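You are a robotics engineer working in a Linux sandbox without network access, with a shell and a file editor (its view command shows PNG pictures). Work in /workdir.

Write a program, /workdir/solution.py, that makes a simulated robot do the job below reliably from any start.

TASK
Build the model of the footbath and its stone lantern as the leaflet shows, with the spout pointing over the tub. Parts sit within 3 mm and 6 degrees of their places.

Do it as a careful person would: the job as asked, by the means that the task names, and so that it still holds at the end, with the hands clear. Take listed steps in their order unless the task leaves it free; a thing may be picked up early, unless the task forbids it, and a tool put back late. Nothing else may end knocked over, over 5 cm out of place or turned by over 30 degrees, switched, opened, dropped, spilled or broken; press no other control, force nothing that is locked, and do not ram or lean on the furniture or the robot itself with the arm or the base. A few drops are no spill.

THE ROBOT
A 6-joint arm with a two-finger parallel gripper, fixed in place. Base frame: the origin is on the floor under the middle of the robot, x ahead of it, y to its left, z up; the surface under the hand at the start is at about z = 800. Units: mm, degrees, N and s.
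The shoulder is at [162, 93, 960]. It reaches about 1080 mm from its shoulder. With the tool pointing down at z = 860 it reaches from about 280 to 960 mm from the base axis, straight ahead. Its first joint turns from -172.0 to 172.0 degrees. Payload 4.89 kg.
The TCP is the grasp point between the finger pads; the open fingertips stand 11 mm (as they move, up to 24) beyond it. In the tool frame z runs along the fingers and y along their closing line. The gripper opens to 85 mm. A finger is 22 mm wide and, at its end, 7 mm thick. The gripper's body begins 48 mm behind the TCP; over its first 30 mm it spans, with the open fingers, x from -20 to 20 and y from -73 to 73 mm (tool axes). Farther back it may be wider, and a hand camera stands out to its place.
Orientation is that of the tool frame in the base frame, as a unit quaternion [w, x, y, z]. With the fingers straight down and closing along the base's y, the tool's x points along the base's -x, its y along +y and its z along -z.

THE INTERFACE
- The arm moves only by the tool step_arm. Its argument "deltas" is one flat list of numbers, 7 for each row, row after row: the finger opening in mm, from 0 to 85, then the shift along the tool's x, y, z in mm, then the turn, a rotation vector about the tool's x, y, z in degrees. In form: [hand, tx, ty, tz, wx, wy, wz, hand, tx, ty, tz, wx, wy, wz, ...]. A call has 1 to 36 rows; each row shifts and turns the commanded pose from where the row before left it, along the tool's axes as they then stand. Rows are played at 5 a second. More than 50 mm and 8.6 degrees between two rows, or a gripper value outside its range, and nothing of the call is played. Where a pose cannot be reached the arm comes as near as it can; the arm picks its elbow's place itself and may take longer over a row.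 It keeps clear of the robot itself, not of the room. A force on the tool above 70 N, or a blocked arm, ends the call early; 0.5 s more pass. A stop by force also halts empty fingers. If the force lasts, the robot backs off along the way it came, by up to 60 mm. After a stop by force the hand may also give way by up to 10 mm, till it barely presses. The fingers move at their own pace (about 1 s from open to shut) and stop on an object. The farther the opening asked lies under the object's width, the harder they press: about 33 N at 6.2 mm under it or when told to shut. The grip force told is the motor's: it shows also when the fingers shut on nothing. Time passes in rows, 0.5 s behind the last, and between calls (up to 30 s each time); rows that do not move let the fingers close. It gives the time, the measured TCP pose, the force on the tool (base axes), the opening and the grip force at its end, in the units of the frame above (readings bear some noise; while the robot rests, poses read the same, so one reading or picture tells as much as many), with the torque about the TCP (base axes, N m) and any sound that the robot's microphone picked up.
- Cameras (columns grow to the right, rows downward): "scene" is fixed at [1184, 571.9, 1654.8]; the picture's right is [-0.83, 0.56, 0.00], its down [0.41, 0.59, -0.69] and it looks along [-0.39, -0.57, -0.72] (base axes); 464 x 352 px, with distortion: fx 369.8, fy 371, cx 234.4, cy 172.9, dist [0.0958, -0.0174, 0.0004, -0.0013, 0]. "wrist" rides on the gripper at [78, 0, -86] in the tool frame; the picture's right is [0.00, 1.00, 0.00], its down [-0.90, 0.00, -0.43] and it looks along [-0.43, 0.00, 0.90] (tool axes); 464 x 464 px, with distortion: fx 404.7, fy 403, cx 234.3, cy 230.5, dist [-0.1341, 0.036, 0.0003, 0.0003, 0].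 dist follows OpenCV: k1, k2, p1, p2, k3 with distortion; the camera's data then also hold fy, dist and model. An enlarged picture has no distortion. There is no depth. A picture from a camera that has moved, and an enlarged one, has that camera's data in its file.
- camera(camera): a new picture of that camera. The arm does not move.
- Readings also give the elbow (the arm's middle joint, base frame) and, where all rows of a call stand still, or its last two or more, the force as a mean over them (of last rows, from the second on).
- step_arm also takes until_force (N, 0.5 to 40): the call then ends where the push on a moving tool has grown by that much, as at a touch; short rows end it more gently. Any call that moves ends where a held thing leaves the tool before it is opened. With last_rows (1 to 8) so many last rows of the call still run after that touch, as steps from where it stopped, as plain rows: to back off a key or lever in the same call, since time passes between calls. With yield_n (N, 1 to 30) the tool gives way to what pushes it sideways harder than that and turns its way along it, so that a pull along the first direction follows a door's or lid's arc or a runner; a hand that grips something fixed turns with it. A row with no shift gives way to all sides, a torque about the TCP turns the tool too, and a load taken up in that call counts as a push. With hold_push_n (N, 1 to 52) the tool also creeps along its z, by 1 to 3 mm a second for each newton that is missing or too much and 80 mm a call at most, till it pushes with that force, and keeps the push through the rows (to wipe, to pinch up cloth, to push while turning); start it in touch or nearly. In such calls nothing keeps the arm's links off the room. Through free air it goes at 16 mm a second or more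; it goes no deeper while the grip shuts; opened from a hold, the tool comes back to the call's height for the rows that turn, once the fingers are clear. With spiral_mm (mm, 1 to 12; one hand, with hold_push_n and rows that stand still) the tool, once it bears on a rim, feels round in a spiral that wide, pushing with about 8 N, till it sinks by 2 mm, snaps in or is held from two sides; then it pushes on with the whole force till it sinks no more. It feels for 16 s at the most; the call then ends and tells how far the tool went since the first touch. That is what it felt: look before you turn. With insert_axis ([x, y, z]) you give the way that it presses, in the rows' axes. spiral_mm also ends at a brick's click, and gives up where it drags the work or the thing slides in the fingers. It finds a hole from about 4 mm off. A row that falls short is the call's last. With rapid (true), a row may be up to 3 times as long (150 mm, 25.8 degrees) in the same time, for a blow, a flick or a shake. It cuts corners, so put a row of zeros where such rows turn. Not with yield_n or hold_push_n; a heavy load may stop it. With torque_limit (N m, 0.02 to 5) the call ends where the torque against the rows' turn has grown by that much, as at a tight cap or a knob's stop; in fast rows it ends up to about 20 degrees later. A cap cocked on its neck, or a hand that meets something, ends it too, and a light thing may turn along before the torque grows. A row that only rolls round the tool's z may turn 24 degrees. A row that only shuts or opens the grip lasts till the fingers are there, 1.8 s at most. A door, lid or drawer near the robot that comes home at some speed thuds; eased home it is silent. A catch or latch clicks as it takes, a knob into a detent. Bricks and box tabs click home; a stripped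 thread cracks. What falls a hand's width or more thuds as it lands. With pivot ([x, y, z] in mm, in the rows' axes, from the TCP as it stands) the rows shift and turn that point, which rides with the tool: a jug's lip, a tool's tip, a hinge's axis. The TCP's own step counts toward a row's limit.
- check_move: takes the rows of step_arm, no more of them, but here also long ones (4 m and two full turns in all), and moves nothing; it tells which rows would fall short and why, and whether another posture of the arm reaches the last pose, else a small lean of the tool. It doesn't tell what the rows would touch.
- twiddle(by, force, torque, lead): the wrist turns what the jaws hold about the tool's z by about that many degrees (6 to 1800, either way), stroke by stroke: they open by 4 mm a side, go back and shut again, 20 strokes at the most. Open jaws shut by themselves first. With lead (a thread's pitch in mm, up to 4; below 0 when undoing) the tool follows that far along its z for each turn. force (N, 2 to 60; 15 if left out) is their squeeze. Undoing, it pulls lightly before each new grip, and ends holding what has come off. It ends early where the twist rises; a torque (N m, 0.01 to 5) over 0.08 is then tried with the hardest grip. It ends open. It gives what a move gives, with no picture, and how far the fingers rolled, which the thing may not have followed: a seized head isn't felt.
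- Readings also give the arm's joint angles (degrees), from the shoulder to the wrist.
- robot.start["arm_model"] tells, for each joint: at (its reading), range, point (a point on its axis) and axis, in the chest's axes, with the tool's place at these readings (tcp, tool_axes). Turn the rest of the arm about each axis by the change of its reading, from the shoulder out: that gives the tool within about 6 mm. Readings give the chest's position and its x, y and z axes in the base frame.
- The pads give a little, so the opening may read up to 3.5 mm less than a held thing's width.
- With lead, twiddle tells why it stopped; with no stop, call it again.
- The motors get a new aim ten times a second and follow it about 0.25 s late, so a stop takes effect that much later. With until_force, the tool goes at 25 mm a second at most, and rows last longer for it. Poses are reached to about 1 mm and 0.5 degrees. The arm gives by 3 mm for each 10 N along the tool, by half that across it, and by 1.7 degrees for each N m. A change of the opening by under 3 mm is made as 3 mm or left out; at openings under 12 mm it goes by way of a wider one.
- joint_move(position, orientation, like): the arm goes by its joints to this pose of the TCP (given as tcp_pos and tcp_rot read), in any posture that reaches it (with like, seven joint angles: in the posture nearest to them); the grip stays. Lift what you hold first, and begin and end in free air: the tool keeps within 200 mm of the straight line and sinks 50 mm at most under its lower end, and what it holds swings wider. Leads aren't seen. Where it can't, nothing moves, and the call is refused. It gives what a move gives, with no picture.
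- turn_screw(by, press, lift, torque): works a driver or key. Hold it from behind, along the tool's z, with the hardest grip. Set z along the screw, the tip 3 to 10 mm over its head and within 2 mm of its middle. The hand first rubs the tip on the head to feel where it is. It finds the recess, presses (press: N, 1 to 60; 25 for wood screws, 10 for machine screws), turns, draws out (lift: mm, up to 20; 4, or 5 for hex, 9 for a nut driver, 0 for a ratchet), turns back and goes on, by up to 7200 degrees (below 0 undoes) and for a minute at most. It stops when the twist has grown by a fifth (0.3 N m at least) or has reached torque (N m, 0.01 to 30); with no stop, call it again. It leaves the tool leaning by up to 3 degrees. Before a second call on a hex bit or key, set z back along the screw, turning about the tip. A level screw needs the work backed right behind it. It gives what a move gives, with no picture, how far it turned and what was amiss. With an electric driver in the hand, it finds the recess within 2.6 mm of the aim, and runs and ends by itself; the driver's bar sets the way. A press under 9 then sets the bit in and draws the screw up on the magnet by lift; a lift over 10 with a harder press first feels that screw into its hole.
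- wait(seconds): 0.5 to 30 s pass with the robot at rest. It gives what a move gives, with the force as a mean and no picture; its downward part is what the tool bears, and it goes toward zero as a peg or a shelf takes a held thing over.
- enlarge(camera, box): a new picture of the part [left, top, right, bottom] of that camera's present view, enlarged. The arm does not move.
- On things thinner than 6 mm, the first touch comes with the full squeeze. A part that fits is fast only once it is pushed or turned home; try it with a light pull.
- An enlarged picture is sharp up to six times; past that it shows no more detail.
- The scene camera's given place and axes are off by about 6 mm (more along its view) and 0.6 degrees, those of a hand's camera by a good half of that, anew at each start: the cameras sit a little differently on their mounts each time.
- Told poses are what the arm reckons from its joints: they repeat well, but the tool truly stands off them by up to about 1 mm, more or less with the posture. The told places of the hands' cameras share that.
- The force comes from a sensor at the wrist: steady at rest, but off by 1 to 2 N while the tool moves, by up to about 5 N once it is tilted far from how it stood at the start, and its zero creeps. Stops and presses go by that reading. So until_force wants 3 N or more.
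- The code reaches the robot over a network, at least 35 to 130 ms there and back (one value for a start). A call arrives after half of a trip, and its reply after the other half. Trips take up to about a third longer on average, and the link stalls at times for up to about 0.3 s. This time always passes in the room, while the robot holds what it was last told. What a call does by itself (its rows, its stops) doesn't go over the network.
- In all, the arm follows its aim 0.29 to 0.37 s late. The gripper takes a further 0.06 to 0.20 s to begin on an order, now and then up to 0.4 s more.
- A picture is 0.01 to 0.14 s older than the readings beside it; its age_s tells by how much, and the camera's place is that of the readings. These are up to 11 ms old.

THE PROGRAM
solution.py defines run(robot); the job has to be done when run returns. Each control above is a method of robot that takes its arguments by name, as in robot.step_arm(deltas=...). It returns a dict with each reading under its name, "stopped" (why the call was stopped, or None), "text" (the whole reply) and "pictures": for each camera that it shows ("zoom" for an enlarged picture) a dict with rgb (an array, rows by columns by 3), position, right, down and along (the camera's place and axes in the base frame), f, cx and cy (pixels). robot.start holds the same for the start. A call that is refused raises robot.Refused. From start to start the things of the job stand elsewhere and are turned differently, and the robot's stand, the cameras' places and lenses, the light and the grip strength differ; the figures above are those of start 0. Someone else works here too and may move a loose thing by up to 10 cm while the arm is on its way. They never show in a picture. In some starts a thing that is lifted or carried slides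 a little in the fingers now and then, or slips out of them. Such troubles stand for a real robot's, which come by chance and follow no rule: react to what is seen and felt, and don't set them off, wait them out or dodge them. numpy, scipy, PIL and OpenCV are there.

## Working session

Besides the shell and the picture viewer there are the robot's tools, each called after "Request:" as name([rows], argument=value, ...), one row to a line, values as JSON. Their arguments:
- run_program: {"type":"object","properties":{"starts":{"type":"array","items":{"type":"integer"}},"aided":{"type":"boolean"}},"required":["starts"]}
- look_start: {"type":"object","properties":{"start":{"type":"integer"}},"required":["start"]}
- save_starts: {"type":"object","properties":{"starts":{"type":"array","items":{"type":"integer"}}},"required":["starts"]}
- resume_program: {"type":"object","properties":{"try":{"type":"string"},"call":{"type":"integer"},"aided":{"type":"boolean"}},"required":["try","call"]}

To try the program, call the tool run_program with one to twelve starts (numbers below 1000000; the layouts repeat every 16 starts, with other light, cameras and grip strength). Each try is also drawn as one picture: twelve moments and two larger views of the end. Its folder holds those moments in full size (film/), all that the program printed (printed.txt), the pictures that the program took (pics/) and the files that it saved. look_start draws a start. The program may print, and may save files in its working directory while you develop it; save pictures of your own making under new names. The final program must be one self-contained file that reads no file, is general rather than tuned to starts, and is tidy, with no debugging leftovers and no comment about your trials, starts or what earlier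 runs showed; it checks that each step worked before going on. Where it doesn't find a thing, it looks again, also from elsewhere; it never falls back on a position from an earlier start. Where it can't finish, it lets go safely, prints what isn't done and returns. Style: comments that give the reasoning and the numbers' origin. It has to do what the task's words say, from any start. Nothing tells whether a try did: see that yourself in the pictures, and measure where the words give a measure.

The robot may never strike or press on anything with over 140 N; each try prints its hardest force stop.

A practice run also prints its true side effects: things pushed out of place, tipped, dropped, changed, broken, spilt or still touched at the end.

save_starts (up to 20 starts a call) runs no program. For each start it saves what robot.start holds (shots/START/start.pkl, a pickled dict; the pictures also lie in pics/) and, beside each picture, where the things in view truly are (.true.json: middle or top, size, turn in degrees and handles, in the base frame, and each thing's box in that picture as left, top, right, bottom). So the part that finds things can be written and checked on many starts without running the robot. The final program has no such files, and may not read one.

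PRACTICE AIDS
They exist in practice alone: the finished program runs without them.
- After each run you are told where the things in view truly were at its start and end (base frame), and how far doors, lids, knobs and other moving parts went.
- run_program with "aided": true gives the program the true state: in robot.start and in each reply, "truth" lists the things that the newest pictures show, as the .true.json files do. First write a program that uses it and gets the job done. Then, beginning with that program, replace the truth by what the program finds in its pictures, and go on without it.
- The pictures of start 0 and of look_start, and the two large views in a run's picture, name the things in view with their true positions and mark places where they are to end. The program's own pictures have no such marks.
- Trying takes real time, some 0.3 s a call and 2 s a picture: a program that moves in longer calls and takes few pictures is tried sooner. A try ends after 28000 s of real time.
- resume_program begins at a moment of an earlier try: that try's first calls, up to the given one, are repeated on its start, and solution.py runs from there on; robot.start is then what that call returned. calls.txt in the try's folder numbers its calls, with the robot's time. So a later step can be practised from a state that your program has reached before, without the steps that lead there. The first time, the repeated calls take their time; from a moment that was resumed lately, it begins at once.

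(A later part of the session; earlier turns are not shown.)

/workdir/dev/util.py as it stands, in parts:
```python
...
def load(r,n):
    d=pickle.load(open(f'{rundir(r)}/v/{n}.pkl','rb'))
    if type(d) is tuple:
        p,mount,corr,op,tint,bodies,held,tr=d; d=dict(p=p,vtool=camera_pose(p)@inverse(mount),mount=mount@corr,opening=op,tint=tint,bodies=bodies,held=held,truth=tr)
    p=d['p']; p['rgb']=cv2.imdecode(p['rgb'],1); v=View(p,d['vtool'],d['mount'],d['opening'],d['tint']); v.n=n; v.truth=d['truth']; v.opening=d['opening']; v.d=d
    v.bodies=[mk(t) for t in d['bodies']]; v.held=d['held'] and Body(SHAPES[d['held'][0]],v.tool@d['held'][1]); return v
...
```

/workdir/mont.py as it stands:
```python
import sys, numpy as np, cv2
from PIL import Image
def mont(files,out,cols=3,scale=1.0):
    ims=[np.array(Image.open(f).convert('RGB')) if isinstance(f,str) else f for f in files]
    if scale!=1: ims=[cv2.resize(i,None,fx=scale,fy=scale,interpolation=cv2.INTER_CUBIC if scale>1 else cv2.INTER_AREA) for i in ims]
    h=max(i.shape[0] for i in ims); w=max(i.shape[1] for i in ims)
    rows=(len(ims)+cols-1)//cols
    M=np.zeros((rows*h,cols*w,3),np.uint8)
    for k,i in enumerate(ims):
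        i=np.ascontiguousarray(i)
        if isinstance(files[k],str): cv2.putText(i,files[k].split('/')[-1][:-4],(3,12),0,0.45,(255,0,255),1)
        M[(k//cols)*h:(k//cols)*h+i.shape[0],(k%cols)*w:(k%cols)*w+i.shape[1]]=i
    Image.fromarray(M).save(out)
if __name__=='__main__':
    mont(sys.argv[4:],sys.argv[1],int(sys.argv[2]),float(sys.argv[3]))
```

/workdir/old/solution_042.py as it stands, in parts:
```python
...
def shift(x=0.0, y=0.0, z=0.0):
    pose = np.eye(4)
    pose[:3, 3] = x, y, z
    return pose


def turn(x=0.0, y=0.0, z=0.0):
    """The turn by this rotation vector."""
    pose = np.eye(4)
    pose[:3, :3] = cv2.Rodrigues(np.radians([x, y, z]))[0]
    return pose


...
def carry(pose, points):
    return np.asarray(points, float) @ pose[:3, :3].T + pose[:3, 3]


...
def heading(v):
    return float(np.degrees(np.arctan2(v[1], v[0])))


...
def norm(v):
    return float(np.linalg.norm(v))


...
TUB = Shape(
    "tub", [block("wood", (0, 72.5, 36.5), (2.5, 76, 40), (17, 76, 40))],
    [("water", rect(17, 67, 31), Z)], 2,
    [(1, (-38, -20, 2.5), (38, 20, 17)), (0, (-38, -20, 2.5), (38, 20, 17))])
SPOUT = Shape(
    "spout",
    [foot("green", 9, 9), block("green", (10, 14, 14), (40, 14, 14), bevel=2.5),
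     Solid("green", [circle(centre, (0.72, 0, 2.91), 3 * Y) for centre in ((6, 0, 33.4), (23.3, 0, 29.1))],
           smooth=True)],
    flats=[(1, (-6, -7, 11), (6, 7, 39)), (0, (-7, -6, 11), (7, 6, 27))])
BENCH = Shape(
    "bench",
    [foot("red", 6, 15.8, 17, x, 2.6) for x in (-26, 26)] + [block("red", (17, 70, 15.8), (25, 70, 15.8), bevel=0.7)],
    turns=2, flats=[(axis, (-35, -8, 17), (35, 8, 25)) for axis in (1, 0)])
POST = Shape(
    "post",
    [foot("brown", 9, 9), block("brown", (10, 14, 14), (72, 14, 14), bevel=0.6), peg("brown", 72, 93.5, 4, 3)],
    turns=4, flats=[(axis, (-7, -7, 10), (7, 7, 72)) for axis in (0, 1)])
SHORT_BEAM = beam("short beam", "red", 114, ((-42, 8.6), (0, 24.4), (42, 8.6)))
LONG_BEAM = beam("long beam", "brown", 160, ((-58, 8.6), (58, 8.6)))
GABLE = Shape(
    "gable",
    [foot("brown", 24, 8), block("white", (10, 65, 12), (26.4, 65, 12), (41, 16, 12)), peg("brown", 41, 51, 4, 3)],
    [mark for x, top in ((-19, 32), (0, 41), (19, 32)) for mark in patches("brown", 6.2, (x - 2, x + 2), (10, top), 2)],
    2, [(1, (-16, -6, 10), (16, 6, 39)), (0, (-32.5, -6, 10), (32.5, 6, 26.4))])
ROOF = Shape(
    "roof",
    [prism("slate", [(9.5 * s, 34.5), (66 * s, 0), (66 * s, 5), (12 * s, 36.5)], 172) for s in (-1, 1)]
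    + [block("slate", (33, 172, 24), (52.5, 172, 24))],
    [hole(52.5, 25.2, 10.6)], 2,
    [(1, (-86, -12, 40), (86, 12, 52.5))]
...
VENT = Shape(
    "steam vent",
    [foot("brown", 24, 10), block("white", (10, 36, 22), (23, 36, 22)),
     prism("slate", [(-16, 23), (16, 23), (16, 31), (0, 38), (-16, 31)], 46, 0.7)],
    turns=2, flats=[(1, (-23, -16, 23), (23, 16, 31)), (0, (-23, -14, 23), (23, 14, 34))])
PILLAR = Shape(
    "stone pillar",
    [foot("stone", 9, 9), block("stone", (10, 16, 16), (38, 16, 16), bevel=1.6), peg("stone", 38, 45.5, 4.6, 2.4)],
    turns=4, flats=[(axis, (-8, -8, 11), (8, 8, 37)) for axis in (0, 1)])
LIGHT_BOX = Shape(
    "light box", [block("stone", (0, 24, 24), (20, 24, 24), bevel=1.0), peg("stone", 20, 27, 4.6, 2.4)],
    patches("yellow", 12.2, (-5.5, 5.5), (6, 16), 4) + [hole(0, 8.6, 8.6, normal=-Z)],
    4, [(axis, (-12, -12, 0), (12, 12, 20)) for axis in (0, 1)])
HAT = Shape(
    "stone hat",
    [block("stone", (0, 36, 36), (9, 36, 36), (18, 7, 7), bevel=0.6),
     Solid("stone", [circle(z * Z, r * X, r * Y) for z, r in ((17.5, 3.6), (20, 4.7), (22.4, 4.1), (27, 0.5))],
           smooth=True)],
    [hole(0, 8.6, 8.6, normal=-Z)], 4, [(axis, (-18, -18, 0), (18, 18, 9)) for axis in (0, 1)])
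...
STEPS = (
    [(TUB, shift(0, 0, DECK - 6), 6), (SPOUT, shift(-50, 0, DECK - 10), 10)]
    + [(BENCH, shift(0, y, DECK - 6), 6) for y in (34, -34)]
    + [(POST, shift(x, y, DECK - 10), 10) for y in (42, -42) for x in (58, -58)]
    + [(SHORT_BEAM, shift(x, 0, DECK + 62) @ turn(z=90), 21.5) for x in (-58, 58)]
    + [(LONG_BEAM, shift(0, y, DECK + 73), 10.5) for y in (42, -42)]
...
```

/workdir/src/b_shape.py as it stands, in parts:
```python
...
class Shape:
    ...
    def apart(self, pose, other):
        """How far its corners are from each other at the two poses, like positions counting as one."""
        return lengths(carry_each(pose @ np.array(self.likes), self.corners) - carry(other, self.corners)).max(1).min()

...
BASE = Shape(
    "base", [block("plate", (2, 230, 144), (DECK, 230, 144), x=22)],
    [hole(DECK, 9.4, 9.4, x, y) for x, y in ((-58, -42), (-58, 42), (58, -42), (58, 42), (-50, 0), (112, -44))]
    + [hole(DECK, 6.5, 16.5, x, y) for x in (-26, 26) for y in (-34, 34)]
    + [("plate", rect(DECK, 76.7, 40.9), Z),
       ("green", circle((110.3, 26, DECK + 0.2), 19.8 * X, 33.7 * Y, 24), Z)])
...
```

Request:
run_program(starts=[400,401,402,403,404,405,406,407,408,409,410,411], aided=false)

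```text
start 400: the program ran to its end; ended at 1071 s after 536 calls; force stops 0; side effects: none; picture: runs/042_start400/film.png
truly, at the start (base frame, mm): model tub middle [869.0, -268.0, 808.0], turned 50.0 degrees; model bench middle [870.0, -145.0, 813.0], turned -154.0 degrees; model bench middle [666.0, -259.0, 813.0], turned 42.0 degrees; model post middle [760.0, -496.0, 855.0], turned 88.0 degrees; model post middle [762.0, -446.0, 855.0], turned 88.0 degrees; model post middle [764.0, -396.0, 855.0], turned 88.0 degrees; model post middle [766.0, -346.0, 855.0], turned 88.0 degrees; bamboo spout middle [921.0, -497.0, 820.0], turned -50.0 degrees; short beam middle [904.0, -41.0, 805.0], turned -152.0 degrees; white gable middle [806.0, -472.0, 833.0], turned 88.0 degrees; short beam middle [874.0, 38.0, 805.0], turned -167.0 degrees; white gable middle [810.0, -372.0, 833.0], turned 88.0 degrees; long beam middle [923.0, 218.0, 805.0], turned 99.0 degrees; long beam middle [824.0, 174.0, 805.0], turned 66.0 degrees; long beam middle [811.0, 331.0, 805.0], turned -133.0 degrees; model roof middle [597.0, 268.0, 827.0], turned -99.0 degrees
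truly, at the end (base frame, mm): model bench middle [759.0, -111.0, 825.0], turned 90.0 degrees; model post middle [767.0, -170.0, 855.0], turned 90.0 degrees; model post middle [767.0, -54.0, 855.0], turned 90.0 degrees; model post middle [683.0, -170.0, 855.0], turned 90.0 degrees; bamboo spout middle [725.0, -152.0, 828.0], turned 90.0 degrees; short beam middle [725.0, -170.0, 885.0], turned -180.0 degrees; long beam middle [683.0, -112.0, 896.0], turned 90.0 degrees; model roof middle [726.0, -113.0, 920.0], turned -89.0 degrees; steam vent middle [726.0, -113.0, 956.0], turned 91.0 degrees; stone pillar middle [769.0, 0.0, 831.0], turned -180.0 degrees; stone hat middle [768.0, -1.0, 879.0], turned -89.0 degrees; model base middle [725.0, -90.0, 809.0], turned 90.0 degrees; leaflet middle [481.0, -95.0, 933.0], turned 90.0 degrees
Trying again, as the spout left the fingers.
The footbath and its lantern are built.

start 401: the program ran to its end; ended at 1003 s after 518 calls; force stops 0; side effects: none; picture: runs/042_start401/film.png
truly, at the start (base frame, mm): model tub middle [819.0, 0.0, 808.0], turned 40.0 degrees; model bench middle [783.0, 181.0, 813.0], turned -119.0 degrees; model bench middle [562.0, -424.0, 813.0], turned 63.0 degrees; model post middle [746.0, -428.0, 855.0], turned 84.0 degrees; model post middle [752.0, -378.0, 855.0], turned 84.0 degrees; model post middle [757.0, -328.0, 855.0], turned 84.0 degrees; model post middle [763.0, -278.0, 855.0], turned 84.0 degrees; bamboo spout middle [816.0, -174.0, 820.0], turned -159.0 degrees; short beam middle [680.0, 171.0, 805.0], turned 20.0 degrees; white gable middle [794.0, -408.0, 833.0], turned 84.0 degrees; short beam middle [877.0, 155.0, 805.0], turned 102.0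 degrees; white gable middle [805.0, -308.0, 833.0], turned 84.0 degrees; long beam middle [883.0, 340.0, 805.0], turned 94.0 degrees; long beam middle [840.0, 399.0, 805.0], turned 91.0 degrees; long beam middle [713.0, 498.0, 805.0], turned 27.0 degrees; model roof middle [610.0, 332.0, 827.0], turned 92.0 degrees
truly, at the end (base frame, mm): model tub middle [674.0, -10.0, 820.0], turned 90.0 degrees; model bench middle [708.0, -10.0, 825.0], turned 90.0 degrees; model post middle [716.0, -68.0, 855.0], turned 91.0 degrees; model post middle [715.0, 48.0, 855.0], turned 90.0 degrees; model post middle [632.0, -68.0, 855.0], turned 90.0 degrees; model roof middle [674.0, -11.0, 920.0], turned 90.0 degrees; steam vent middle [674.0, -11.0, 956.0], turned -90.0 degrees; stone pillar middle [717.0, 102.0, 831.0], turned 179.0 degrees; stone light box middle [717.0, 102.0, 859.0], turned 90.0 degrees; stone hat middle [717.0, 101.0, 879.0], turned 0.0 degrees; model base middle [673.0, 12.0, 809.0], turned 90.0 degrees; leaflet middle [441.0, 7.0, 933.0], turned 93.0 degrees
The footbath and its lantern are built.

start 402: the program ran to its end; ended at 885 s after 467 calls; force stops 0; side effects: none; picture: runs/042_start402/film.png
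truly, at the start (base frame, mm): model tub middle [821.0, -160.0, 808.0], turned 77.0 degrees; model bench middle [675.0, -212.0, 813.0], turned 28.0 degrees; model bench middle [772.0, -80.0, 813.0], turned -7.0 degrees; model post middle [670.0, -460.0, 855.0], turned 90.0 degrees; model post middle [670.0, -410.0, 855.0], turned 90.0 degrees; model post middle [671.0, -360.0, 855.0], turned 90.0 degrees; model post middle [670.0, -310.0, 855.0], turned 90.0 degrees; bamboo spout middle [726.0, -532.0, 820.0], turned 155.0 degrees; short beam middle [763.0, 425.0, 805.0], turned 141.0 degrees; white gable middle [715.0, -435.0, 833.0], turned 90.0 degrees; short beam middle [750.0, 192.0, 805.0], turned 91.0 degrees; white gable middle [715.0, -335.0, 833.0], turned 90.0 degrees; long beam middle [826.0, 221.0, 805.0], turned 96.0 degrees; long beam middle [818.0, 45.0, 805.0], turned 74.0 degrees; long beam middle [639.0, 415.0, 805.0], turned -82.0 degrees; model roof middle [635.0, 204.0, 827.0], turned 88.0 degrees
truly, at the end (base frame, mm): model tub middle [624.0, -62.0, 820.0], turned 90.0 degrees; model bench middle [658.0, -61.0, 825.0], turned 90.0 degrees; model bench middle [590.0, -61.0, 825.0], turned -90.0 degrees; model post middle [665.0, -120.0, 855.0], turned 90.0 degrees; model post middle [666.0, -4.0, 855.0], turned 90.0 degrees; model post middle [582.0, -3.0, 855.0], turned 90.0 degrees; short beam middle [624.0, -4.0, 885.0], turned 180.0 degrees; long beam middle [582.0, -61.0, 896.0], turned 90.0 degrees; model roof middle [625.0, -61.0, 920.0], turned 89.0 degrees; steam vent middle [625.0, -61.0, 956.0], turned -91.0 degrees; stone pillar middle [668.0, 50.0, 831.0], turned 90.0 degrees; stone light box middle [668.0, 50.0, 859.0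], turned 180.0 degrees; stone hat middle [669.0, 49.0, 879.0], turned 0.0 degrees; model base middle [624.0, -39.0, 809.0], turned 90.0 degrees; leaflet middle [387.0, -41.0, 933.0], turned 91.0 degrees
Trying again, as the long beam is not seen between the fingers.
The footbath and its lantern are built.

start 403: the program ran to its end; ended at 1079 s after 505 calls; force stops 0; side effects: none; picture: runs/042_start403/film.png
truly, at the start (base frame, mm): model tub middle [561.0, -469.0, 808.0], turned -78.0 degrees; model bench middle [756.0, -244.0, 813.0], turned -61.0 degrees; model bench middle [603.0, -376.0, 813.0], turned 45.0 degrees; model post middle [665.0, -621.0, 855.0], turned 89.0 degrees; model post middle [666.0, -571.0, 855.0], turned 89.0 degrees; model post middle [668.0, -521.0, 855.0], turned 89.0 degrees; model post middle [669.0, -471.0, 855.0], turned 89.0 degrees; bamboo spout middle [684.0, -399.0, 820.0], turned -179.0 degrees; short beam middle [783.0, 28.0, 805.0], turned 77.0 degrees; white gable middle [711.0, -597.0, 833.0], turned 89.0 degrees; short beam middle [811.0, -154.0, 805.0], turned -92.0 degrees; white gable middle [713.0, -497.0, 833.0], turned 89.0 degrees; long beam middle [713.0, 249.0, 805.0], turned 88.0 degrees; long beam middle [819.0, 196.0, 805.0], turned 89.0 degrees; long beam middle [566.0, 254.0, 805.0], turned -170.0 degrees; model roof middle [607.0, 92.0, 827.0], turned 89.0 degrees
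truly, at the end (base frame, mm): model tub middle [624.0, -211.0, 820.0], turned -90.0 degrees; model bench middle [590.0, -210.0, 825.0], turned -90.0 degrees; model bench middle [658.0, -210.0, 825.0], turned 90.0 degrees; model post middle [666.0, -268.0, 855.0], turned 92.0 degrees; model post middle [666.0, -152.0, 855.0], turned 90.0 degrees; model post middle [582.0, -268.0, 855.0], turned 90.0 degrees; bamboo spout middle [624.0, -250.0, 828.0], turned 90.0 degrees; white gable middle [624.0, -268.0, 906.0], turned 0.0 degrees; short beam middle [624.0, -268.0, 885.0], turned -180.0 degrees; long beam middle [582.0, -210.0, 896.0], turned 90.0 degrees; model roof middle [623.0, -210.0, 920.0], turned 90.0 degrees; steam vent middle [623.0, -209.0, 956.0], turned 90.0 degrees; stone pillar middle [668.0, -98.0, 831.0], turned 1.0 degrees; stone light box middle [667.0, -98.0, 859.0], turned 1.0 degrees; stone hat middle [668.0, -98.0, 879.0], turned -90.0 degrees; model base middle [624.0, -188.0, 809.0], turned 90.0 degrees
Trying again, as the tub is not seen between the fingers.
The footbath and its lantern are built.

start 404: the program ran to its end; ended at 856 s after 461 calls; force stops 0; side effects: none; picture: runs/042_start404/film.png
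truly, at the start (base frame, mm): model tub middle [864.0, -76.0, 808.0], turned 77.0 degrees; model bench middle [677.0, -219.0, 813.0], turned -123.0 degrees; model bench middle [614.0, -365.0, 813.0], turned -1.0 degrees; model post middle [770.0, -460.0, 855.0], turned 90.0 degrees; model post middle [770.0, -410.0, 855.0], turned 90.0 degrees; model post middle [771.0, -360.0, 855.0], turned 90.0 degrees; model post middle [770.0, -310.0, 855.0], turned 90.0 degrees; bamboo spout middle [848.0, -566.0, 820.0], turned 27.0 degrees; short beam middle [884.0, 161.0, 805.0], turned 109.0 degrees; white gable middle [815.0, -435.0, 833.0], turned 90.0 degrees; short beam middle [717.0, 132.0, 805.0], turned -172.0 degrees; white gable middle [815.0, -335.0, 833.0], turned 90.0 degrees; long beam middle [911.0, 379.0, 805.0], turned 74.0 degrees; long beam middle [751.0, 265.0, 805.0], turned 104.0 degrees; long beam middle [812.0, 271.0, 805.0], turned 86.0 degrees; model roof middle [591.0, 354.0, 827.0], turned -30.0 degrees
truly, at the end (base frame, mm): model tub middle [726.0, -62.0, 820.0], turned 90.0 degrees; model bench middle [759.0, -62.0, 825.0], turned 90.0 degrees; model post middle [767.0, -120.0, 855.0], turned 90.0 degrees; model post middle [768.0, -4.0, 855.0], turned 90.0 degrees; model post middle [683.0, -120.0, 855.0], turned 90.0 degrees; bamboo spout middle [725.0, -102.0, 828.0], turned 90.0 degrees; short beam middle [725.0, -120.0, 885.0], turned 180.0 degrees; model roof middle [725.0, -63.0, 920.0], turned -91.0 degrees; steam vent middle [726.0, -63.0, 956.0], turned -91.0 degrees; stone pillar middle [770.0, 50.0, 831.0], turned 90.0 degrees; stone light box middle [770.0, 50.0, 859.0], turned 180.0 degrees; stone hat middle [770.0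, 50.0, 879.0], turned 0.0 degrees; model base middle [726.0, -40.0, 809.0], turned 90.0 degrees; leaflet middle [483.0, -76.0, 933.0], turned 88.0 degrees
The footbath and its lantern are built.

start 405: the program ran to its end; ended at 729 s after 427 calls; force stops 0; side effects: none; picture: runs/042_start405/film.png
truly, at the start (base frame, mm): model tub middle [758.0, -20.0, 808.0], turned -136.0 degrees; model bench middle [708.0, -416.0, 813.0], turned 36.0 degrees; model bench middle [355.0, -422.0, 813.0], turned 59.0 degrees; model post middle [770.0, -191.0, 855.0], turned -135.0 degrees; model post middle [735.0, -226.0, 855.0], turned -135.0 degrees; model post middle [700.0, -261.0, 855.0], turned -135.0 degrees; model post middle [664.0, -297.0, 855.0], turned -135.0 degrees; bamboo spout middle [468.0, -347.0, 820.0], turned -104.0 degrees; short beam middle [244.0, -583.0, 805.0], turned -130.0 degrees; white gable middle [721.0, -177.0, 833.0], turned -135.0 degrees; short beam middle [386.0, -689.0, 805.0], turned 160.0 degrees; white gable middle [650.0, -247.0, 833.0], turned -135.0 degrees; long beam middle [198.0, -515.0, 805.0], turned 38.0 degrees; long beam middle [98.0, -690.0, 805.0], turned -132.0 degrees; long beam middle [165.0, -754.0, 805.0], turned -134.0 degrees; model roof middle [284.0, -884.0, 827.0], turned -24.0 degrees
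truly, at the end (base frame, mm): model tub middle [520.0, -504.0, 820.0], turned -135.0 degrees; model bench middle [497.0, -480.0, 825.0], turned 45.0 degrees; model bench middle [545.0, -527.0, 825.0], turned 45.0 degrees; model post middle [532.0, -434.0, 855.0], turned -135.0 degrees; model post middle [450.0, -515.0, 855.0], turned -135.0 degrees; model post middle [509.0, -575.0, 855.0], turned -135.0 degrees; short beam middle [480.0, -545.0, 885.0], turned -45.0 degrees; white gable middle [479.0, -545.0, 906.0], turned 135.0 degrees; long beam middle [550.0, -534.0, 896.0], turned 45.0 degrees; model roof middle [521.0, -504.0, 920.0], turned 45.0 degrees; steam vent middle [521.0, -505.0, 956.0], turned -135.0 degrees; stone pillar middle [410.0, -552.0, 831.0], turned -45.0 degrees; stone light box middle [410.0, -551.0, 859.0], turned -135.0 degrees; stone hat middle [411.0, -551.0, 879.0], turned -45.0 degrees; model base middle [505.0, -519.0, 809.0], turned -135.0 degrees; leaflet middle [641.0, -701.0, 933.0], turned -134.0 degrees
The footbath and its lantern are built.

start 406: the program ran to its end; ended at 1099 s after 526 calls; force stops 0; side effects: none; picture: runs/042_start406/film.png
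truly, at the start (base frame, mm): model tub middle [858.0, -86.0, 808.0], turned 135.0 degrees; model bench middle [903.0, -191.0, 813.0], turned 19.0 degrees; model bench middle [616.0, -425.0, 813.0], turned -61.0 degrees; model post middle [801.0, -493.0, 855.0], turned 85.0 degrees; model post middle [805.0, -443.0, 855.0], turned 85.0 degrees; model post middle [810.0, -393.0, 855.0], turned 85.0 degrees; model post middle [814.0, -344.0, 855.0], turned 85.0 degrees; bamboo spout middle [693.0, -379.0, 820.0], turned -1.0 degrees; short beam middle [877.0, 64.0, 805.0], turned -23.0 degrees; white gable middle [848.0, -472.0, 833.0], turned 85.0 degrees; short beam middle [711.0, 98.0, 805.0], turned -51.0 degrees; white gable middle [857.0, -372.0, 833.0], turned 85.0 degrees; long beam middle [863.0, 295.0, 805.0], turned 88.0 degrees; long beam middle [913.0, 267.0, 805.0], turned 102.0 degrees; long beam middle [773.0, 244.0, 805.0], turned 65.0 degrees; model roof middle [620.0, 313.0, 827.0], turned -2.0 degrees
truly, at the end (base frame, mm): model tub middle [726.0, -112.0, 820.0], turned 90.0 degrees; model bench middle [691.0, -112.0, 825.0], turned 90.0 degrees; model bench middle [759.0, -112.0, 825.0], turned -90.0 degrees; model post middle [768.0, -170.0, 855.0], turned 90.0 degrees; model post middle [768.0, -54.0, 855.0], turned 90.0 degrees; model post middle [684.0, -54.0, 855.0], turned 90.0 degrees; short beam middle [726.0, -54.0, 885.0], turned 0.0 degrees; white gable middle [726.0, -54.0, 906.0], turned 0.0 degrees; long beam middle [684.0, -112.0, 896.0], turned 90.0 degrees; model roof middle [726.0, -112.0, 920.0], turned -90.0 degrees; steam vent middle [726.0, -111.0, 956.0], turned 90.0 degrees; stone pillar middle [770.0, 0.0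, 831.0], turned -90.0 degrees; stone light box middle [770.0, -1.0, 859.0], turned 0.0 degrees; stone hat middle [770.0, 0.0, 879.0], turned 90.0 degrees; model base middle [726.0, -90.0, 809.0], turned 90.0 degrees; leaflet middle [517.0, -58.0, 933.0], turned 90.0 degrees
Trying again, as no grip on the stone hat is clear.
Trying again, as the stone hat left the fingers.
The footbath and its lantern are built.

start 407: the program ran to its end; ended at 1031 s after 505 calls; force stops 0; side effects: none; picture: runs/042_start407/film.png
truly, at the start (base frame, mm): model tub middle [744.0, -272.0, 808.0], turned -88.0 degrees; model bench middle [860.0, -560.0, 813.0], turned -170.0 degrees; model bench middle [866.0, -267.0, 813.0], turned 19.0 degrees; model post middle [753.0, -503.0, 855.0], turned 86.0 degrees; model post middle [757.0, -453.0, 855.0], turned 86.0 degrees; model post middle [761.0, -403.0, 855.0], turned 86.0 degrees; model post middle [764.0, -353.0, 855.0], turned 86.0 degrees; bamboo spout middle [680.0, -498.0, 820.0], turned 21.0 degrees; short beam middle [779.0, 131.0, 805.0], turned -30.0 degrees; white gable middle [800.0, -481.0, 833.0], turned 86.0 degrees; short beam middle [834.0, 47.0, 805.0], turned 168.0 degrees; white gable middle [807.0, -381.0, 833.0], turned 86.0 degrees; long beam middle [783.0, 354.0, 805.0], turned 71.0 degrees; long beam middle [855.0, 296.0, 805.0], turned -87.0 degrees; long beam middle [639.0, 382.0, 805.0], turned 158.0 degrees; model roof middle [631.0, 200.0, 827.0], turned 90.0 degrees
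truly, at the end (base frame, mm): model tub middle [673.0, -111.0, 820.0], turned -92.0 degrees; model bench middle [706.0, -113.0, 825.0], turned -92.0 degrees; model post middle [713.0, -170.0, 855.0], turned 88.0 degrees; model post middle [717.0, -54.0, 855.0], turned 88.0 degrees; model post middle [632.0, -52.0, 855.0], turned 88.0 degrees; model roof middle [673.0, -110.0, 920.0], turned 89.0 degrees; steam vent middle [674.0, -111.0, 956.0], turned -91.0 degrees; stone pillar middle [720.0, -1.0, 831.0], turned 179.0 degrees; stone light box middle [720.0, -1.0, 859.0], turned -91.0 degrees; stone hat middle [720.0, -1.0, 879.0], turned -2.0 degrees; model base middle [673.0, -89.0, 809.0], turned 88.0 degrees; leaflet middle [454.0, -121.0, 933.0], turned 86.0 degrees
Trying again, as the roof is not seen between the fingers.
Trying again, as the long beam is no longer where it was.
The footbath and its lantern are built.

start 408: the program ran to its end; ended at 862 s after 442 calls; force stops 0; side effects: none; picture: runs/042_start408/film.png
truly, at the start (base frame, mm): model tub middle [791.0, -269.0, 808.0], turned 97.0 degrees; model bench middle [796.0, -8.0, 813.0], turned 111.0 degrees; model bench middle [538.0, -291.0, 813.0], turned -9.0 degrees; model post middle [654.0, -502.0, 855.0], turned 89.0 degrees; model post middle [655.0, -452.0, 855.0], turned 89.0 degrees; model post middle [655.0, -402.0, 855.0], turned 89.0 degrees; model post middle [656.0, -352.0, 855.0], turned 89.0 degrees; bamboo spout middle [501.0, -492.0, 820.0], turned -29.0 degrees; short beam middle [727.0, -52.0, 805.0], turned -96.0 degrees; white gable middle [699.0, -477.0, 833.0], turned 89.0 degrees; short beam middle [609.0, 118.0, 805.0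], turned -175.0 degrees; white gable middle [701.0, -377.0, 833.0], turned 89.0 degrees; long beam middle [758.0, 147.0, 805.0], turned 85.0 degrees; long beam middle [784.0, 326.0, 805.0], turned -58.0 degrees; long beam middle [680.0, 381.0, 805.0], turned -92.0 degrees; model roof middle [500.0, 323.0, 827.0], turned -43.0 degrees
truly, at the end (base frame, mm): model tub middle [626.0, -112.0, 820.0], turned 90.0 degrees; model bench middle [592.0, -112.0, 825.0], turned 90.0 degrees; model bench middle [659.0, -112.0, 825.0], turned 90.0 degrees; model post middle [668.0, -170.0, 855.0], turned 90.0 degrees; model post middle [668.0, -54.0, 855.0], turned 90.0 degrees; model post middle [584.0, -170.0, 855.0], turned 90.0 degrees; bamboo spout middle [626.0, -152.0, 828.0], turned 90.0 degrees; short beam middle [626.0, -170.0, 885.0], turned -180.0 degrees; white gable middle [626.0, -170.0, 906.0], turned 0.0 degrees; long beam middle [584.0, -112.0, 896.0], turned 90.0 degrees; model roof middle [626.0, -112.0, 920.0], turned -90.0 degrees; steam vent middle [627.0, -113.0, 956.0], turned 90.0 degrees; stone pillar middle [670.0, 0.0, 831.0], turned 90.0 degrees; stone light box middle [670.0, -1.0, 859.0], turned 90.0 degrees; stone hat middle [670.0, 0.0, 879.0], turned -90.0 degrees; model base middle [626.0, -90.0, 809.0], turned 90.0 degrees
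The footbath and its lantern are built.

start 409: the program ran to its end; ended at 986 s after 507 calls; force stops 0; side effects: none; picture: runs/042_start409/film.png
truly, at the start (base frame, mm): model tub middle [789.0, -298.0, 808.0], turned 170.0 degrees; model bench middle [862.0, -511.0, 813.0], turned 98.0 degrees; model bench middle [650.0, -459.0, 813.0], turned -137.0 degrees; model post middle [720.0, -560.0, 855.0], turned 90.0 degrees; model post middle [720.0, -510.0, 855.0], turned 90.0 degrees; model post middle [721.0, -460.0, 855.0], turned 90.0 degrees; model post middle [720.0, -410.0, 855.0], turned 90.0 degrees; bamboo spout middle [880.0, -267.0, 820.0], turned 72.0 degrees; short beam middle [704.0, 58.0, 805.0], turned 144.0 degrees; white gable middle [765.0, -535.0, 833.0], turned 90.0 degrees; short beam middle [830.0, -110.0, 805.0], turned 46.0 degrees; white gable middle [765.0, -435.0, 833.0], turned 90.0 degrees; long beam middle [868.0, 176.0, 805.0], turned 72.0 degrees; long beam middle [797.0, 251.0, 805.0], turned 90.0 degrees; long beam middle [734.0, 197.0, 805.0], turned 95.0 degrees; model roof middle [512.0, 201.0, 827.0], turned -151.0 degrees
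truly, at the end (base frame, mm): model tub middle [675.0, -162.0, 820.0], turned -90.0 degrees; model bench middle [710.0, -163.0, 825.0], turned -90.0 degrees; model bench middle [642.0, -162.0, 825.0], turned -90.0 degrees; model post middle [718.0, -220.0, 855.0], turned 90.0 degrees; model post middle [717.0, -104.0, 855.0], turned 90.0 degrees; model post middle [634.0, -220.0, 855.0], turned 90.0 degrees; bamboo spout middle [675.0, -202.0, 828.0], turned 90.0 degrees; white gable middle [676.0, -221.0, 906.0], turned 180.0 degrees; short beam middle [676.0, -220.0, 885.0], turned 0.0 degrees; long beam middle [634.0, -162.0, 896.0], turned 90.0 degrees; model roof middle [676.0, -162.0, 920.0], turned 90.0 degrees; steam vent middle [676.0, -163.0, 956.0], turned -90.0 degrees; stone pillar middle [719.0, -50.0, 831.0], turned 180.0 degrees; stone light box middle [720.0, -51.0, 859.0], turned 180.0 degrees; stone hat middle [720.0, -51.0, 879.0], turned 0.0 degrees; model base middle [676.0, -140.0, 809.0], turned 90.0 degrees
Trying again, as the stone pillar left the fingers.
The footbath and its lantern are built.

start 410: the program ran to its end; ended at 878 s after 458 calls; force stops 0; side effects: none; picture: runs/042_start410/film.png
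truly, at the start (base frame, mm): model tub middle [865.0, -162.0, 808.0], turned -85.0 degrees; model bench middle [547.0, -472.0, 813.0], turned 166.0 degrees; model bench middle [848.0, -354.0, 813.0], turned 93.0 degrees; model post middle [715.0, -579.0, 855.0], turned 89.0 degrees; model post middle [716.0, -529.0, 855.0], turned 89.0 degrees; model post middle [716.0, -479.0, 855.0], turned 89.0 degrees; model post middle [717.0, -429.0, 855.0], turned 89.0 degrees; bamboo spout middle [793.0, -362.0, 820.0], turned 118.0 degrees; short beam middle [828.0, 47.0, 805.0], turned 2.0 degrees; white gable middle [760.0, -554.0, 833.0], turned 89.0 degrees; short beam middle [792.0, 178.0, 805.0], turned 83.0 degrees; white gable middle [762.0, -454.0, 833.0], turned 89.0 degrees; long beam middle [899.0, 167.0, 805.0], turned 95.0 degrees; long beam middle [714.0, 224.0, 805.0], turned 97.0 degrees; long beam middle [558.0, 134.0, 805.0], turned 18.0 degrees; model roof middle [554.0, 264.0, 827.0], turned 10.0 degrees
truly, at the end (base frame, mm): model post middle [718.0, -220.0, 855.0], turned 90.0 degrees; model post middle [718.0, -104.0, 855.0], turned 90.0 degrees; model post middle [633.0, -220.0, 855.0], turned 90.0 degrees; bamboo spout middle [675.0, -202.0, 828.0], turned 90.0 degrees; model roof middle [676.0, -162.0, 920.0], turned -90.0 degrees; steam vent middle [676.0, -162.0, 956.0], turned 90.0 degrees; stone hat middle [719.0, -50.0, 879.0], turned 90.0 degrees; model base middle [676.0, -140.0, 809.0], turned 90.0 degrees; leaflet middle [470.0, -147.0, 933.0], turned 91.0 degrees
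Trying again, as the short beam is no longer where it was.
The footbath and its lantern are built.

start 411: the program ran to its end; ended at 895 s after 487 calls; force stops 0; side effects: none; picture: runs/042_start411/film.png
truly, at the start (base frame, mm): model tub middle [699.0, -285.0, 808.0], turned 113.0 degrees; model bench middle [857.0, -180.0, 813.0], turned -15.0 degrees; model bench middle [850.0, -33.0, 813.0], turned -90.0 degrees; model post middle [795.0, -465.0, 855.0], turned 92.0 degrees; model post middle [793.0, -415.0, 855.0], turned 92.0 degrees; model post middle [791.0, -365.0, 855.0], turned 92.0 degrees; model post middle [789.0, -315.0, 855.0], turned 92.0 degrees; bamboo spout middle [695.0, -202.0, 820.0], turned 50.0 degrees; short beam middle [924.0, 55.0, 805.0], turned 112.0 degrees; white gable middle [839.0, -438.0, 833.0], turned 92.0 degrees; short beam middle [859.0, 229.0, 805.0], turned -120.0 degrees; white gable middle [835.0, -338.0, 833.0], turned 92.0 degrees; long beam middle [689.0, 384.0, 805.0], turned 20.0 degrees; long beam middle [863.0, 461.0, 805.0], turned -102.0 degrees; long beam middle [792.0, 347.0, 805.0], turned 91.0 degrees; model roof middle [693.0, 223.0, 827.0], turned -97.0 degrees
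truly, at the end (base frame, mm): model tub middle [721.0, -62.0, 820.0], turned 87.0 degrees; model bench middle [755.0, -64.0, 825.0], turned -93.0 degrees; model post middle [760.0, -122.0, 855.0], turned 87.0 degrees; model post middle [766.0, -7.0, 855.0], turned 88.0 degrees; model post middle [682.0, -2.0, 855.0], turned 87.0 degrees; short beam middle [724.0, -4.0, 885.0], turned 177.0 degrees; model roof middle [722.0, -62.0, 920.0], turned -93.0 degrees; steam vent middle [722.0, -62.0, 956.0], turned 87.0 degrees; stone pillar middle [770.0, 47.0, 831.0], turned 88.0 degrees; stone light box middle [770.0, 47.0, 859.0], turned 178.0 degrees; stone hat middle [771.0, 47.0, 879.0], turned 87.0 degrees; model base middle [722.0, -40.0, 809.0], turned 87.0 degrees; leaflet middle [479.0, -37.0, 933.0], turned 90.0 degrees
Trying again, as the spout left the fingers.
The footbath and its lantern are built.
```

```bash
cd /workdir; ls runs/042_start411 runs/042_start411/film; ls runs/042_start411/pics | head -6; ls runs/042_start411/pics | wc -l; sed -n 100,112p runs/042_start411/calls.txt | cut -c1-200
cat > endcheck.py <<'EOF'
# endcheck.py FILE: lines "start: name x y z yaw; ..." (base last) -> worst offset from the seat, in the base's frame
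exec(open('/workdir/dev/util.py').read())
K=dict(tub=TUB,bench=BENCH,post=POST,spout=SPOUT,short=SHORT_BEAM,long=LONG_BEAM,gable=GABLE,roof=ROOF,vent=VENT,pillar=PILLAR,box=LIGHT_BOX,hat=HAT)
for l in open(sys.argv[1]):
    s,r=l.split(':'); it=[(p.split()[0],np.array(p.split()[1:],float)) for p in r.split(';')]
    b=it.pop()[1]; B=shift(*b[:2],800)@turn(z=b[3])@shift(-22); out=[]
    for n,p in it:
        sh=K[n]; mid=(10,0,20) if n=='spout' else sh.middle
        d,seat=min(((norm(carry(B@q,mid)-p[:3]),q) for k,q,_ in STEPS if k is sh),key=lambda t:t[0]); m=360/sh.turns
        out.append((round(d,1),abs((p[3]-heading((B@seat)[:3,0])+m/2)%m-m/2).round(),n))
    print(s,len(out),'parts; worst mm',max(out)[::2],'worst deg',max(o[1] for o in out))
EOF
cat > end042.txt <<'EOF'
400: bench 759 -111 825 90; post 767 -170 855 90; post 767 -54 855 90; post 683 -170 855 90; spout 725 -152 828 90; short 725 -170 885 -180; long 683 -112 896 90; roof 726 -113 920 -89; vent 726 -113 956 91; pillar 769 0 831 -180; hat 768 -1 879 -89; base 725 -90 809 90
401: tub 674 -10 820 90; bench 708 -10 825 90; post 716 -68 855 91; post 715 48 855 90; post 632 -68 855 90; roof 674 -11 920 90; vent 674 -11 956 -90; pillar 717 102 831 179; box 717 102 859 90; hat 717 101 879 0; base 673 12 809 90
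402: tub 624 -62 820 90; bench 658 -61 825 90; bench 590 -61 825 -90; post 665 -120 855 90; post 666 -4 855 90; post 582 -3 855 90; short 624 -4 885 180; long 582 -61 896 90; roof 625 -61 920 89; vent 625 -61 956 -91; pillar 668 50 831 90; box 668 50 859 180; hat 669 49 879 0; base 624 -39 809 90
403: tub 624 -211 820 -90; bench 590 -210 825 -90; bench 658 -210 825 90; post 666 -268 855 92; post 666 -152 855 90; post 582 -268 855 90; spout 624 -250 828 90; gable 624 -268 906 0; short 624 -268 885 -180; long 582 -210 896 90; roof 623 -210 920 90; vent 623 -209 956 90; pillar 668 -98 831 1; box 667 -98 859 1; hat 668 -98 879 -90; base 624 -188 809 90
404: tub 726 -62 820 90; bench 759 -62 825 90; post 767 -120 855 90; post 768 -4 855 90; post 683 -120 855 90; spout 725 -102 828 90; short 725 -120 885 180; roof 725 -63 920 -91; vent 726 -63 956 -91; pillar 770 50 831 90; box 770 50 859 180; hat 770 50 879 0; base 726 -40 809 90
405: tub 520 -504 820 -135; bench 497 -480 825 45; bench 545 -527 825 45; post 532 -434 855 -135; post 450 -515 855 -135; post 509 -575 855 -135; short 480 -545 885 -45; gable 479 -545 906 135; long 550 -534 896 45; roof 521 -504 920 45; vent 521 -505 956 -135; pillar 410 -552 831 -45; box 410 -551 859 -135; hat 411 -551 879 -45; base 505 -519 809 -135
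406: tub 726 -112 820 90; bench 691 -112 825 90; bench 759 -112 825 -90; post 768 -170 855 90; post 768 -54 855 90; post 684 -54 855 90; short 726 -54 885 0; gable 726 -54 906 0; long 684 -112 896 90; roof 726 -112 920 -90; vent 726 -111 956 90; pillar 770 0 831 -90; box 770 -1 859 0; hat 770 0 879 90; base 726 -90 809 90
407: tub 673 -111 820 -92; bench 706 -113 825 -92; post 713 -170 855 88; post 717 -54 855 88; post 632 -52 855 88; roof 673 -110 920 89; vent 674 -111 956 -91; pillar 720 -1 831 179; box 720 -1 859 -91; hat 720 -1 879 -2; base 673 -89 809 88
408: tub 626 -112 820 90; bench 592 -112 825 90; bench 659 -112 825 90; post 668 -170 855 90; post 668 -54 855 90; post 584 -170 855 90; spout 626 -152 828 90; short 626 -170 885 -180; gable 626 -170 906 0; long 584 -112 896 90; roof 626 -112 920 -90; vent 627 -113 956 90; pillar 670 0 831 90; box 670 -1 859 90; hat 670 0 879 -90; base 626 -90 809 90
409: tub 675 -162 820 -90; bench 710 -163 825 -90; bench 642 -162 825 -90; post 718 -220 855 90; post 717 -104 855 90; post 634 -220 855 90; spout 675 -202 828 90; gable 676 -221 906 180; short 676 -220 885 0; long 634 -162 896 90; roof 676 -162 920 90; vent 676 -163 956 -90; pillar 719 -50 831 180; box 720 -51 859 180; hat 720 -51 879 0; base 676 -140 809 90
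410: post 718 -220 855 90; post 718 -104 855 90; post 633 -220 855 90; spout 675 -202 828 90; roof 676 -162 920 -90; vent 676 -162 956 90; hat 719 -50 879 90; base 676 -140 809 90
411: tub 721 -62 820 87; bench 755 -64 825 -93; post 760 -122 855 87; post 766 -7 855 88; post 682 -2 855 87; short 724 -4 885 177; roof 722 -62 920 -93; vent 722 -62 956 87; pillar 770 47 831 88; box 770 47 859 178; hat 771 47 879 87; base 722 -40 809 87
EOF
python3 endcheck.py end042.txt
python3 - <<'EOF'
import cv2,numpy as np
ims=[]
for s in range(400,412):
    im=cv2.imread(f'/workdir/runs/042_start{s}/film.png')[600:,760:1160].copy(); cv2.putText(im,str(s),(150,385),0,1,(255,255,255),2); ims.append(im)
cv2.imwrite('/workdir/view/a.png',np.vstack([np.hstack(ims[i:i+4]) for i in (0,4,8)]))
EOF
```

```text
runs/042_start411:
calls.txt
film
film.png
pics
printed.txt
solution.py

runs/042_start411/film:
00_0s.png
01_28s.png
02_73s.png
03_103s.png
04_166s.png
05_207s.png
06_292s.png
07_366s.png
08_510s.png
09_631s.png
10_839s.png
11_895s.png
000_scene.json
000_scene.png
000_wrist.json
000_wrist.png
003_wrist.json
003_wrist.png
390
100 175.7 s step_arm
101 180.2 s step_arm
102 180.3 s enlarge
103 182.3 s step_arm
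104 184.8 s step_arm
105 186.2 s step_arm
106 188.2 s step_arm
107 188.3 s enlarge
108 191.7 s step_arm
109 191.8 s enlarge
110 193.5 s step_arm
111 196.6 s step_arm
112 196.6 s enlarge
400 11 parts; worst mm (1.5, 'vent') worst deg 1.0
401 10 parts; worst mm (1.5, 'vent') worst deg 1.0
402 13 parts; worst mm (2.3, 'hat') worst deg 1.0
403 15 parts; worst mm (1.5, 'vent') worst deg 2.0
404 12 parts; worst mm (1.4, 'roof') worst deg 1.0
405 14 parts; worst mm (1.7, 'vent') worst deg 0.0
406 14 parts; worst mm (1.1, 'vent') worst deg 0.0
407 10 parts; worst mm (1.8, 'vent') worst deg 1.0
408 15 parts; worst mm (1.5, 'vent') worst deg 0.0
409 15 parts; worst mm (1.1, 'vent') worst deg 0.0
410 7 parts; worst mm (1.1, 'hat') worst deg 0.0
411 11 parts; worst mm (1.3, 'vent') worst deg 1.0
```

View /workdir/view/a.png

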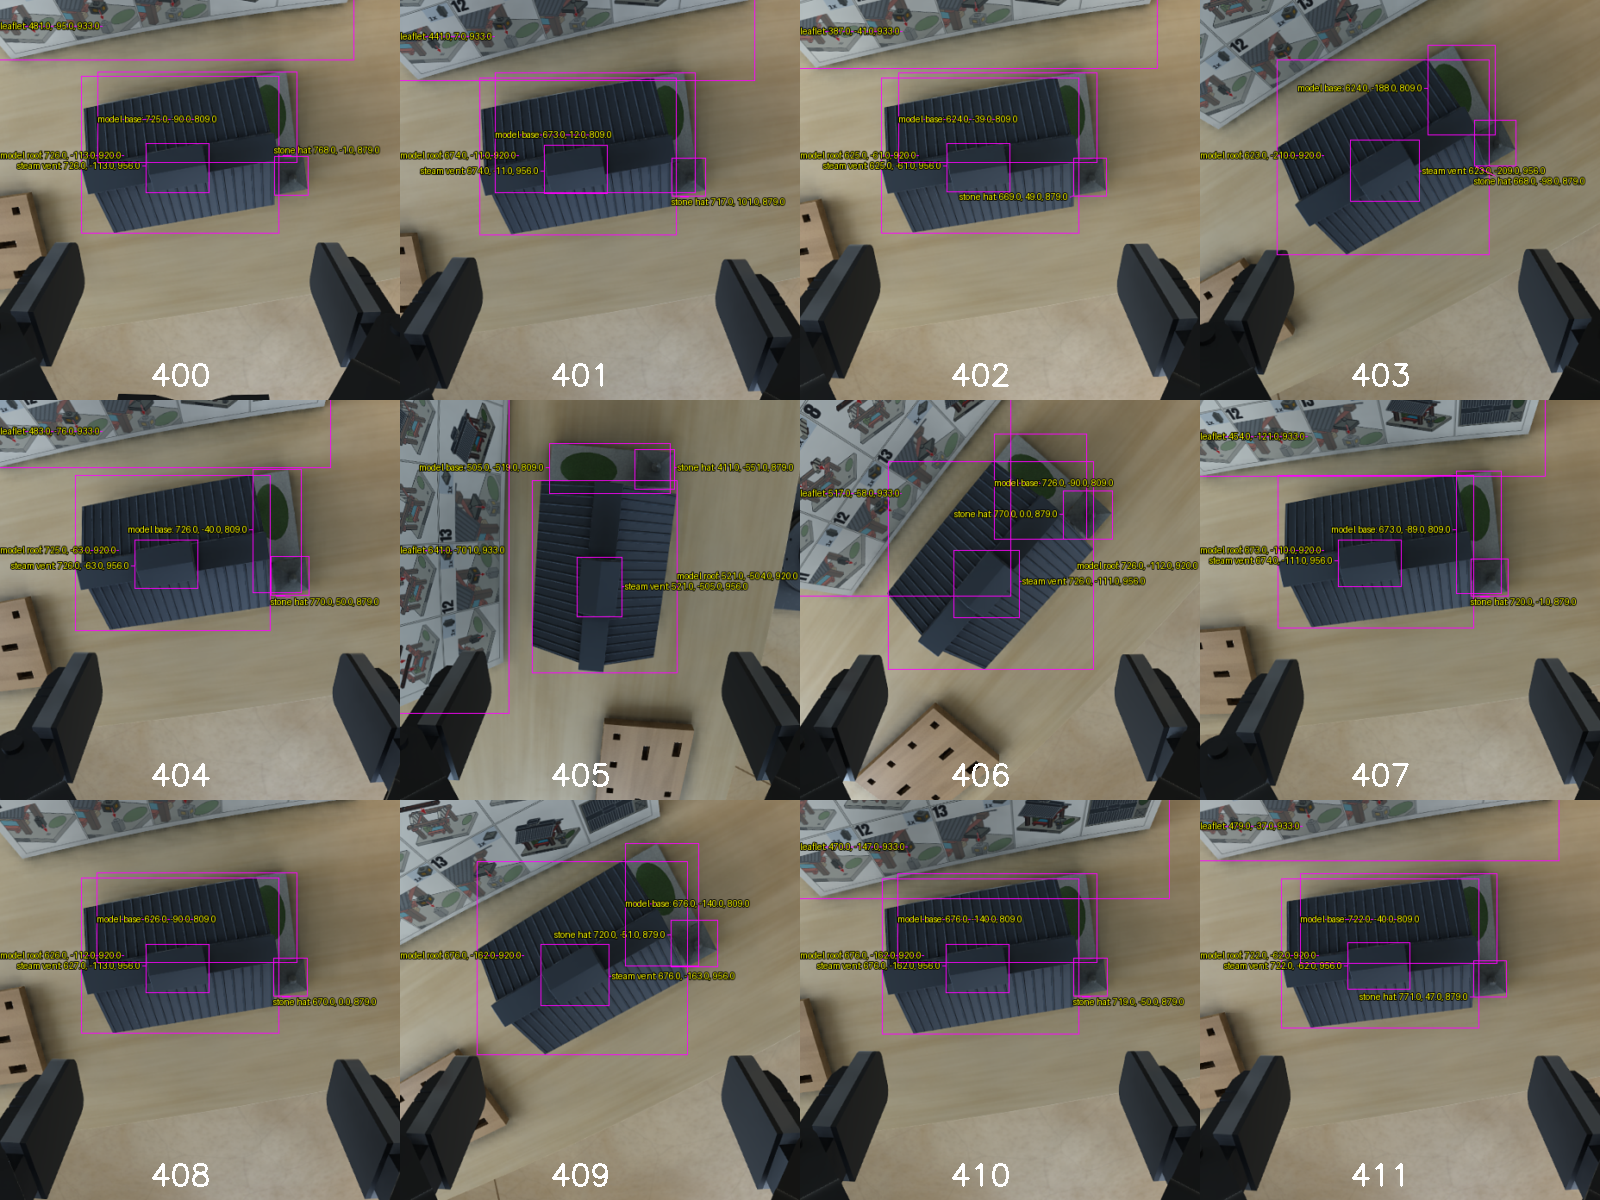

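```bash
cd /workdir && export OMP_NUM_THREADS=1 OPENBLAS_NUM_THREADS=1 && ls runs/042_start411/pics | grep png | tr '\n' ' ' | sed 's/_wrist.png/w/g; s/_zoom.png/z/g' | cut -c1-1200; echo; cat runs/042_start411/pics/003_wrist.json | tr -d ' \n' | cut -c1-600; echo; cat > t42.py <<'EOF'
exec(open('dev/util.py').read())
import os
for r in sorted(glob.glob('runs/041_*')+glob.glob('runs/032_*')):
    ns=sorted(int(f[:-4]) for f in os.listdir(r+'/v') if f[0].isdigit()); last=None; out=[]; held=None; first=None
    for n in ns:
        d=pickle.load(open(f'{r}/v/{n}.pkl','rb'))
        if d['table'] is None: continue
        B=d['bodies'][0][1]
        if first is None: first=B
        if last is not None and BASE.apart(B,last)>1.5: out.append(f"c{d['calls']} {held} {BASE.apart(B,last):.1f}")
        last=B; held=d['held'][0] if d['held'] else held
    print(r[5:],'total %.1f'%BASE.apart(first,last),out)
EOF
python3 t42.py
```

```text
000_scene.png 000w 003w 006w 008w 011w 013w 016w 018w 021w 023w 026w 028w 031w 032z 033z 034z 035z 036z 037z 040w 041z 042z 044w 045z 046z 049w 050z 051z 052z 053z 056w 059w 061w 062z 063z 066z 070z 075z 076w 078z 088w 089z 092z 096z 103w 105w 107w 110w 112w 115z 118z 123z 129z 131z 135z 139z 140w 142z 148w 149z 153w 155w 157w 159w 162z 165z 169z 171w 173z 178w 179z 182z 185z 189z 191w 193z 198w 199z 202z 205z 209z 210w 212z 222w 223z 225z 229z 233z 234w 236z 241w 242z 245z 248z 252z 253w 255z 261w 262z 264z 267z 272z 273w 275z 280w 281z 283z 286z 291z 292w 294w 299w 300z 302z 306z 310z 311w 313w 318w 319z 322w 325w 329w 330w 332w 337w 338w 341w 344w 348w 349w 351w 356w 357w 360z 363z 367z 368w 370z 375w 376z 379z 382z 386z 387w 389z 394w 395z 398z 401w 405w 406w 408w 413w 414z 416w 420w 424w 425w 427w 432w 433w 435z 438z 443z 444w 446z 451w 452z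 462w 464w 466z 470z 474z 475w 477z 486w 487z 489z 492z 496z 497w 499z 504w 505z 507z 511z 515z 516w 518z 523w 524z 534w 536w 

{"position":[745.2,-68.6,1247.8],"right":[-0.7643,0.6448,-0.0103],"down":[0.6235,0.7431,0.2429],"along":[0.1643,0.1791,-0.9701],"f":404.7,"cx":234.3,"cy":230.5,"fy":403.0,"dist":[-0.1341,0.036,0.0003,0.0003,0],"model":"radial","age_s":0.046}

032_start101 total 2.6 ['c117 bench 1.9', 'c138 bench 1.8']
032_start103 total 7.0 ['c118 spout 2.7', 'c139 bench 1.7', 'c260 post 1.7', 'c448 stone pillar 2.1']
032_start104 total 0.6 []
032_start106 total 0.7 ['c384 stone pillar 1.8']
032_start107 total 0.7 []
032_start108 total 1.7 []
032_start109 total 0.6 ['c404 stone pillar 1.9']
032_start110 total 1.4 []
032_start97 total 2.1 ['c314 short beam 1.7', 'c478 stone pillar 2.1']
032_start98 total 1.5 ['c388 stone pillar 1.6']
041_start320 total 1.1 ['c414 stone pillar 1.9']
041_start321 total 0.7 ['c362 roof 1.6', 'c392 stone pillar 2.1']
041_start322 total 5.6 ['c96 spout 1.6', 'c144 bench 1.7', 'c183 post 2.4']
041_start323 total 2.8 ['c421 stone pillar 2.3', 'c430 stone pillar 3.0']
041_start324 total 3.9 ['c158 bench 3.1', 'c206 post 1.8', 'c374 roof 1.7', 'c404 stone pillar 2.9']
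041_start326 total 1.5 ['c660 stone pillar 1.8']
041_start327 total 0.8 ['c547 stone pillar 2.0', 'c564 stone pillar 2.2', 'c622 light box 1.9', 'c639 light box 2.3', 'c649 stone hat 3.1']
041_start328 total 2.1 ['c115 bench 1.9']
041_start329 total 0.5 []
041_start330 total 1.1 ['c373 roof 2.2', 'c414 stone pillar 2.2', 'c423 stone pillar 1.7']
041_start331 total 1.2 []
041_start335 total 0.6 []
```

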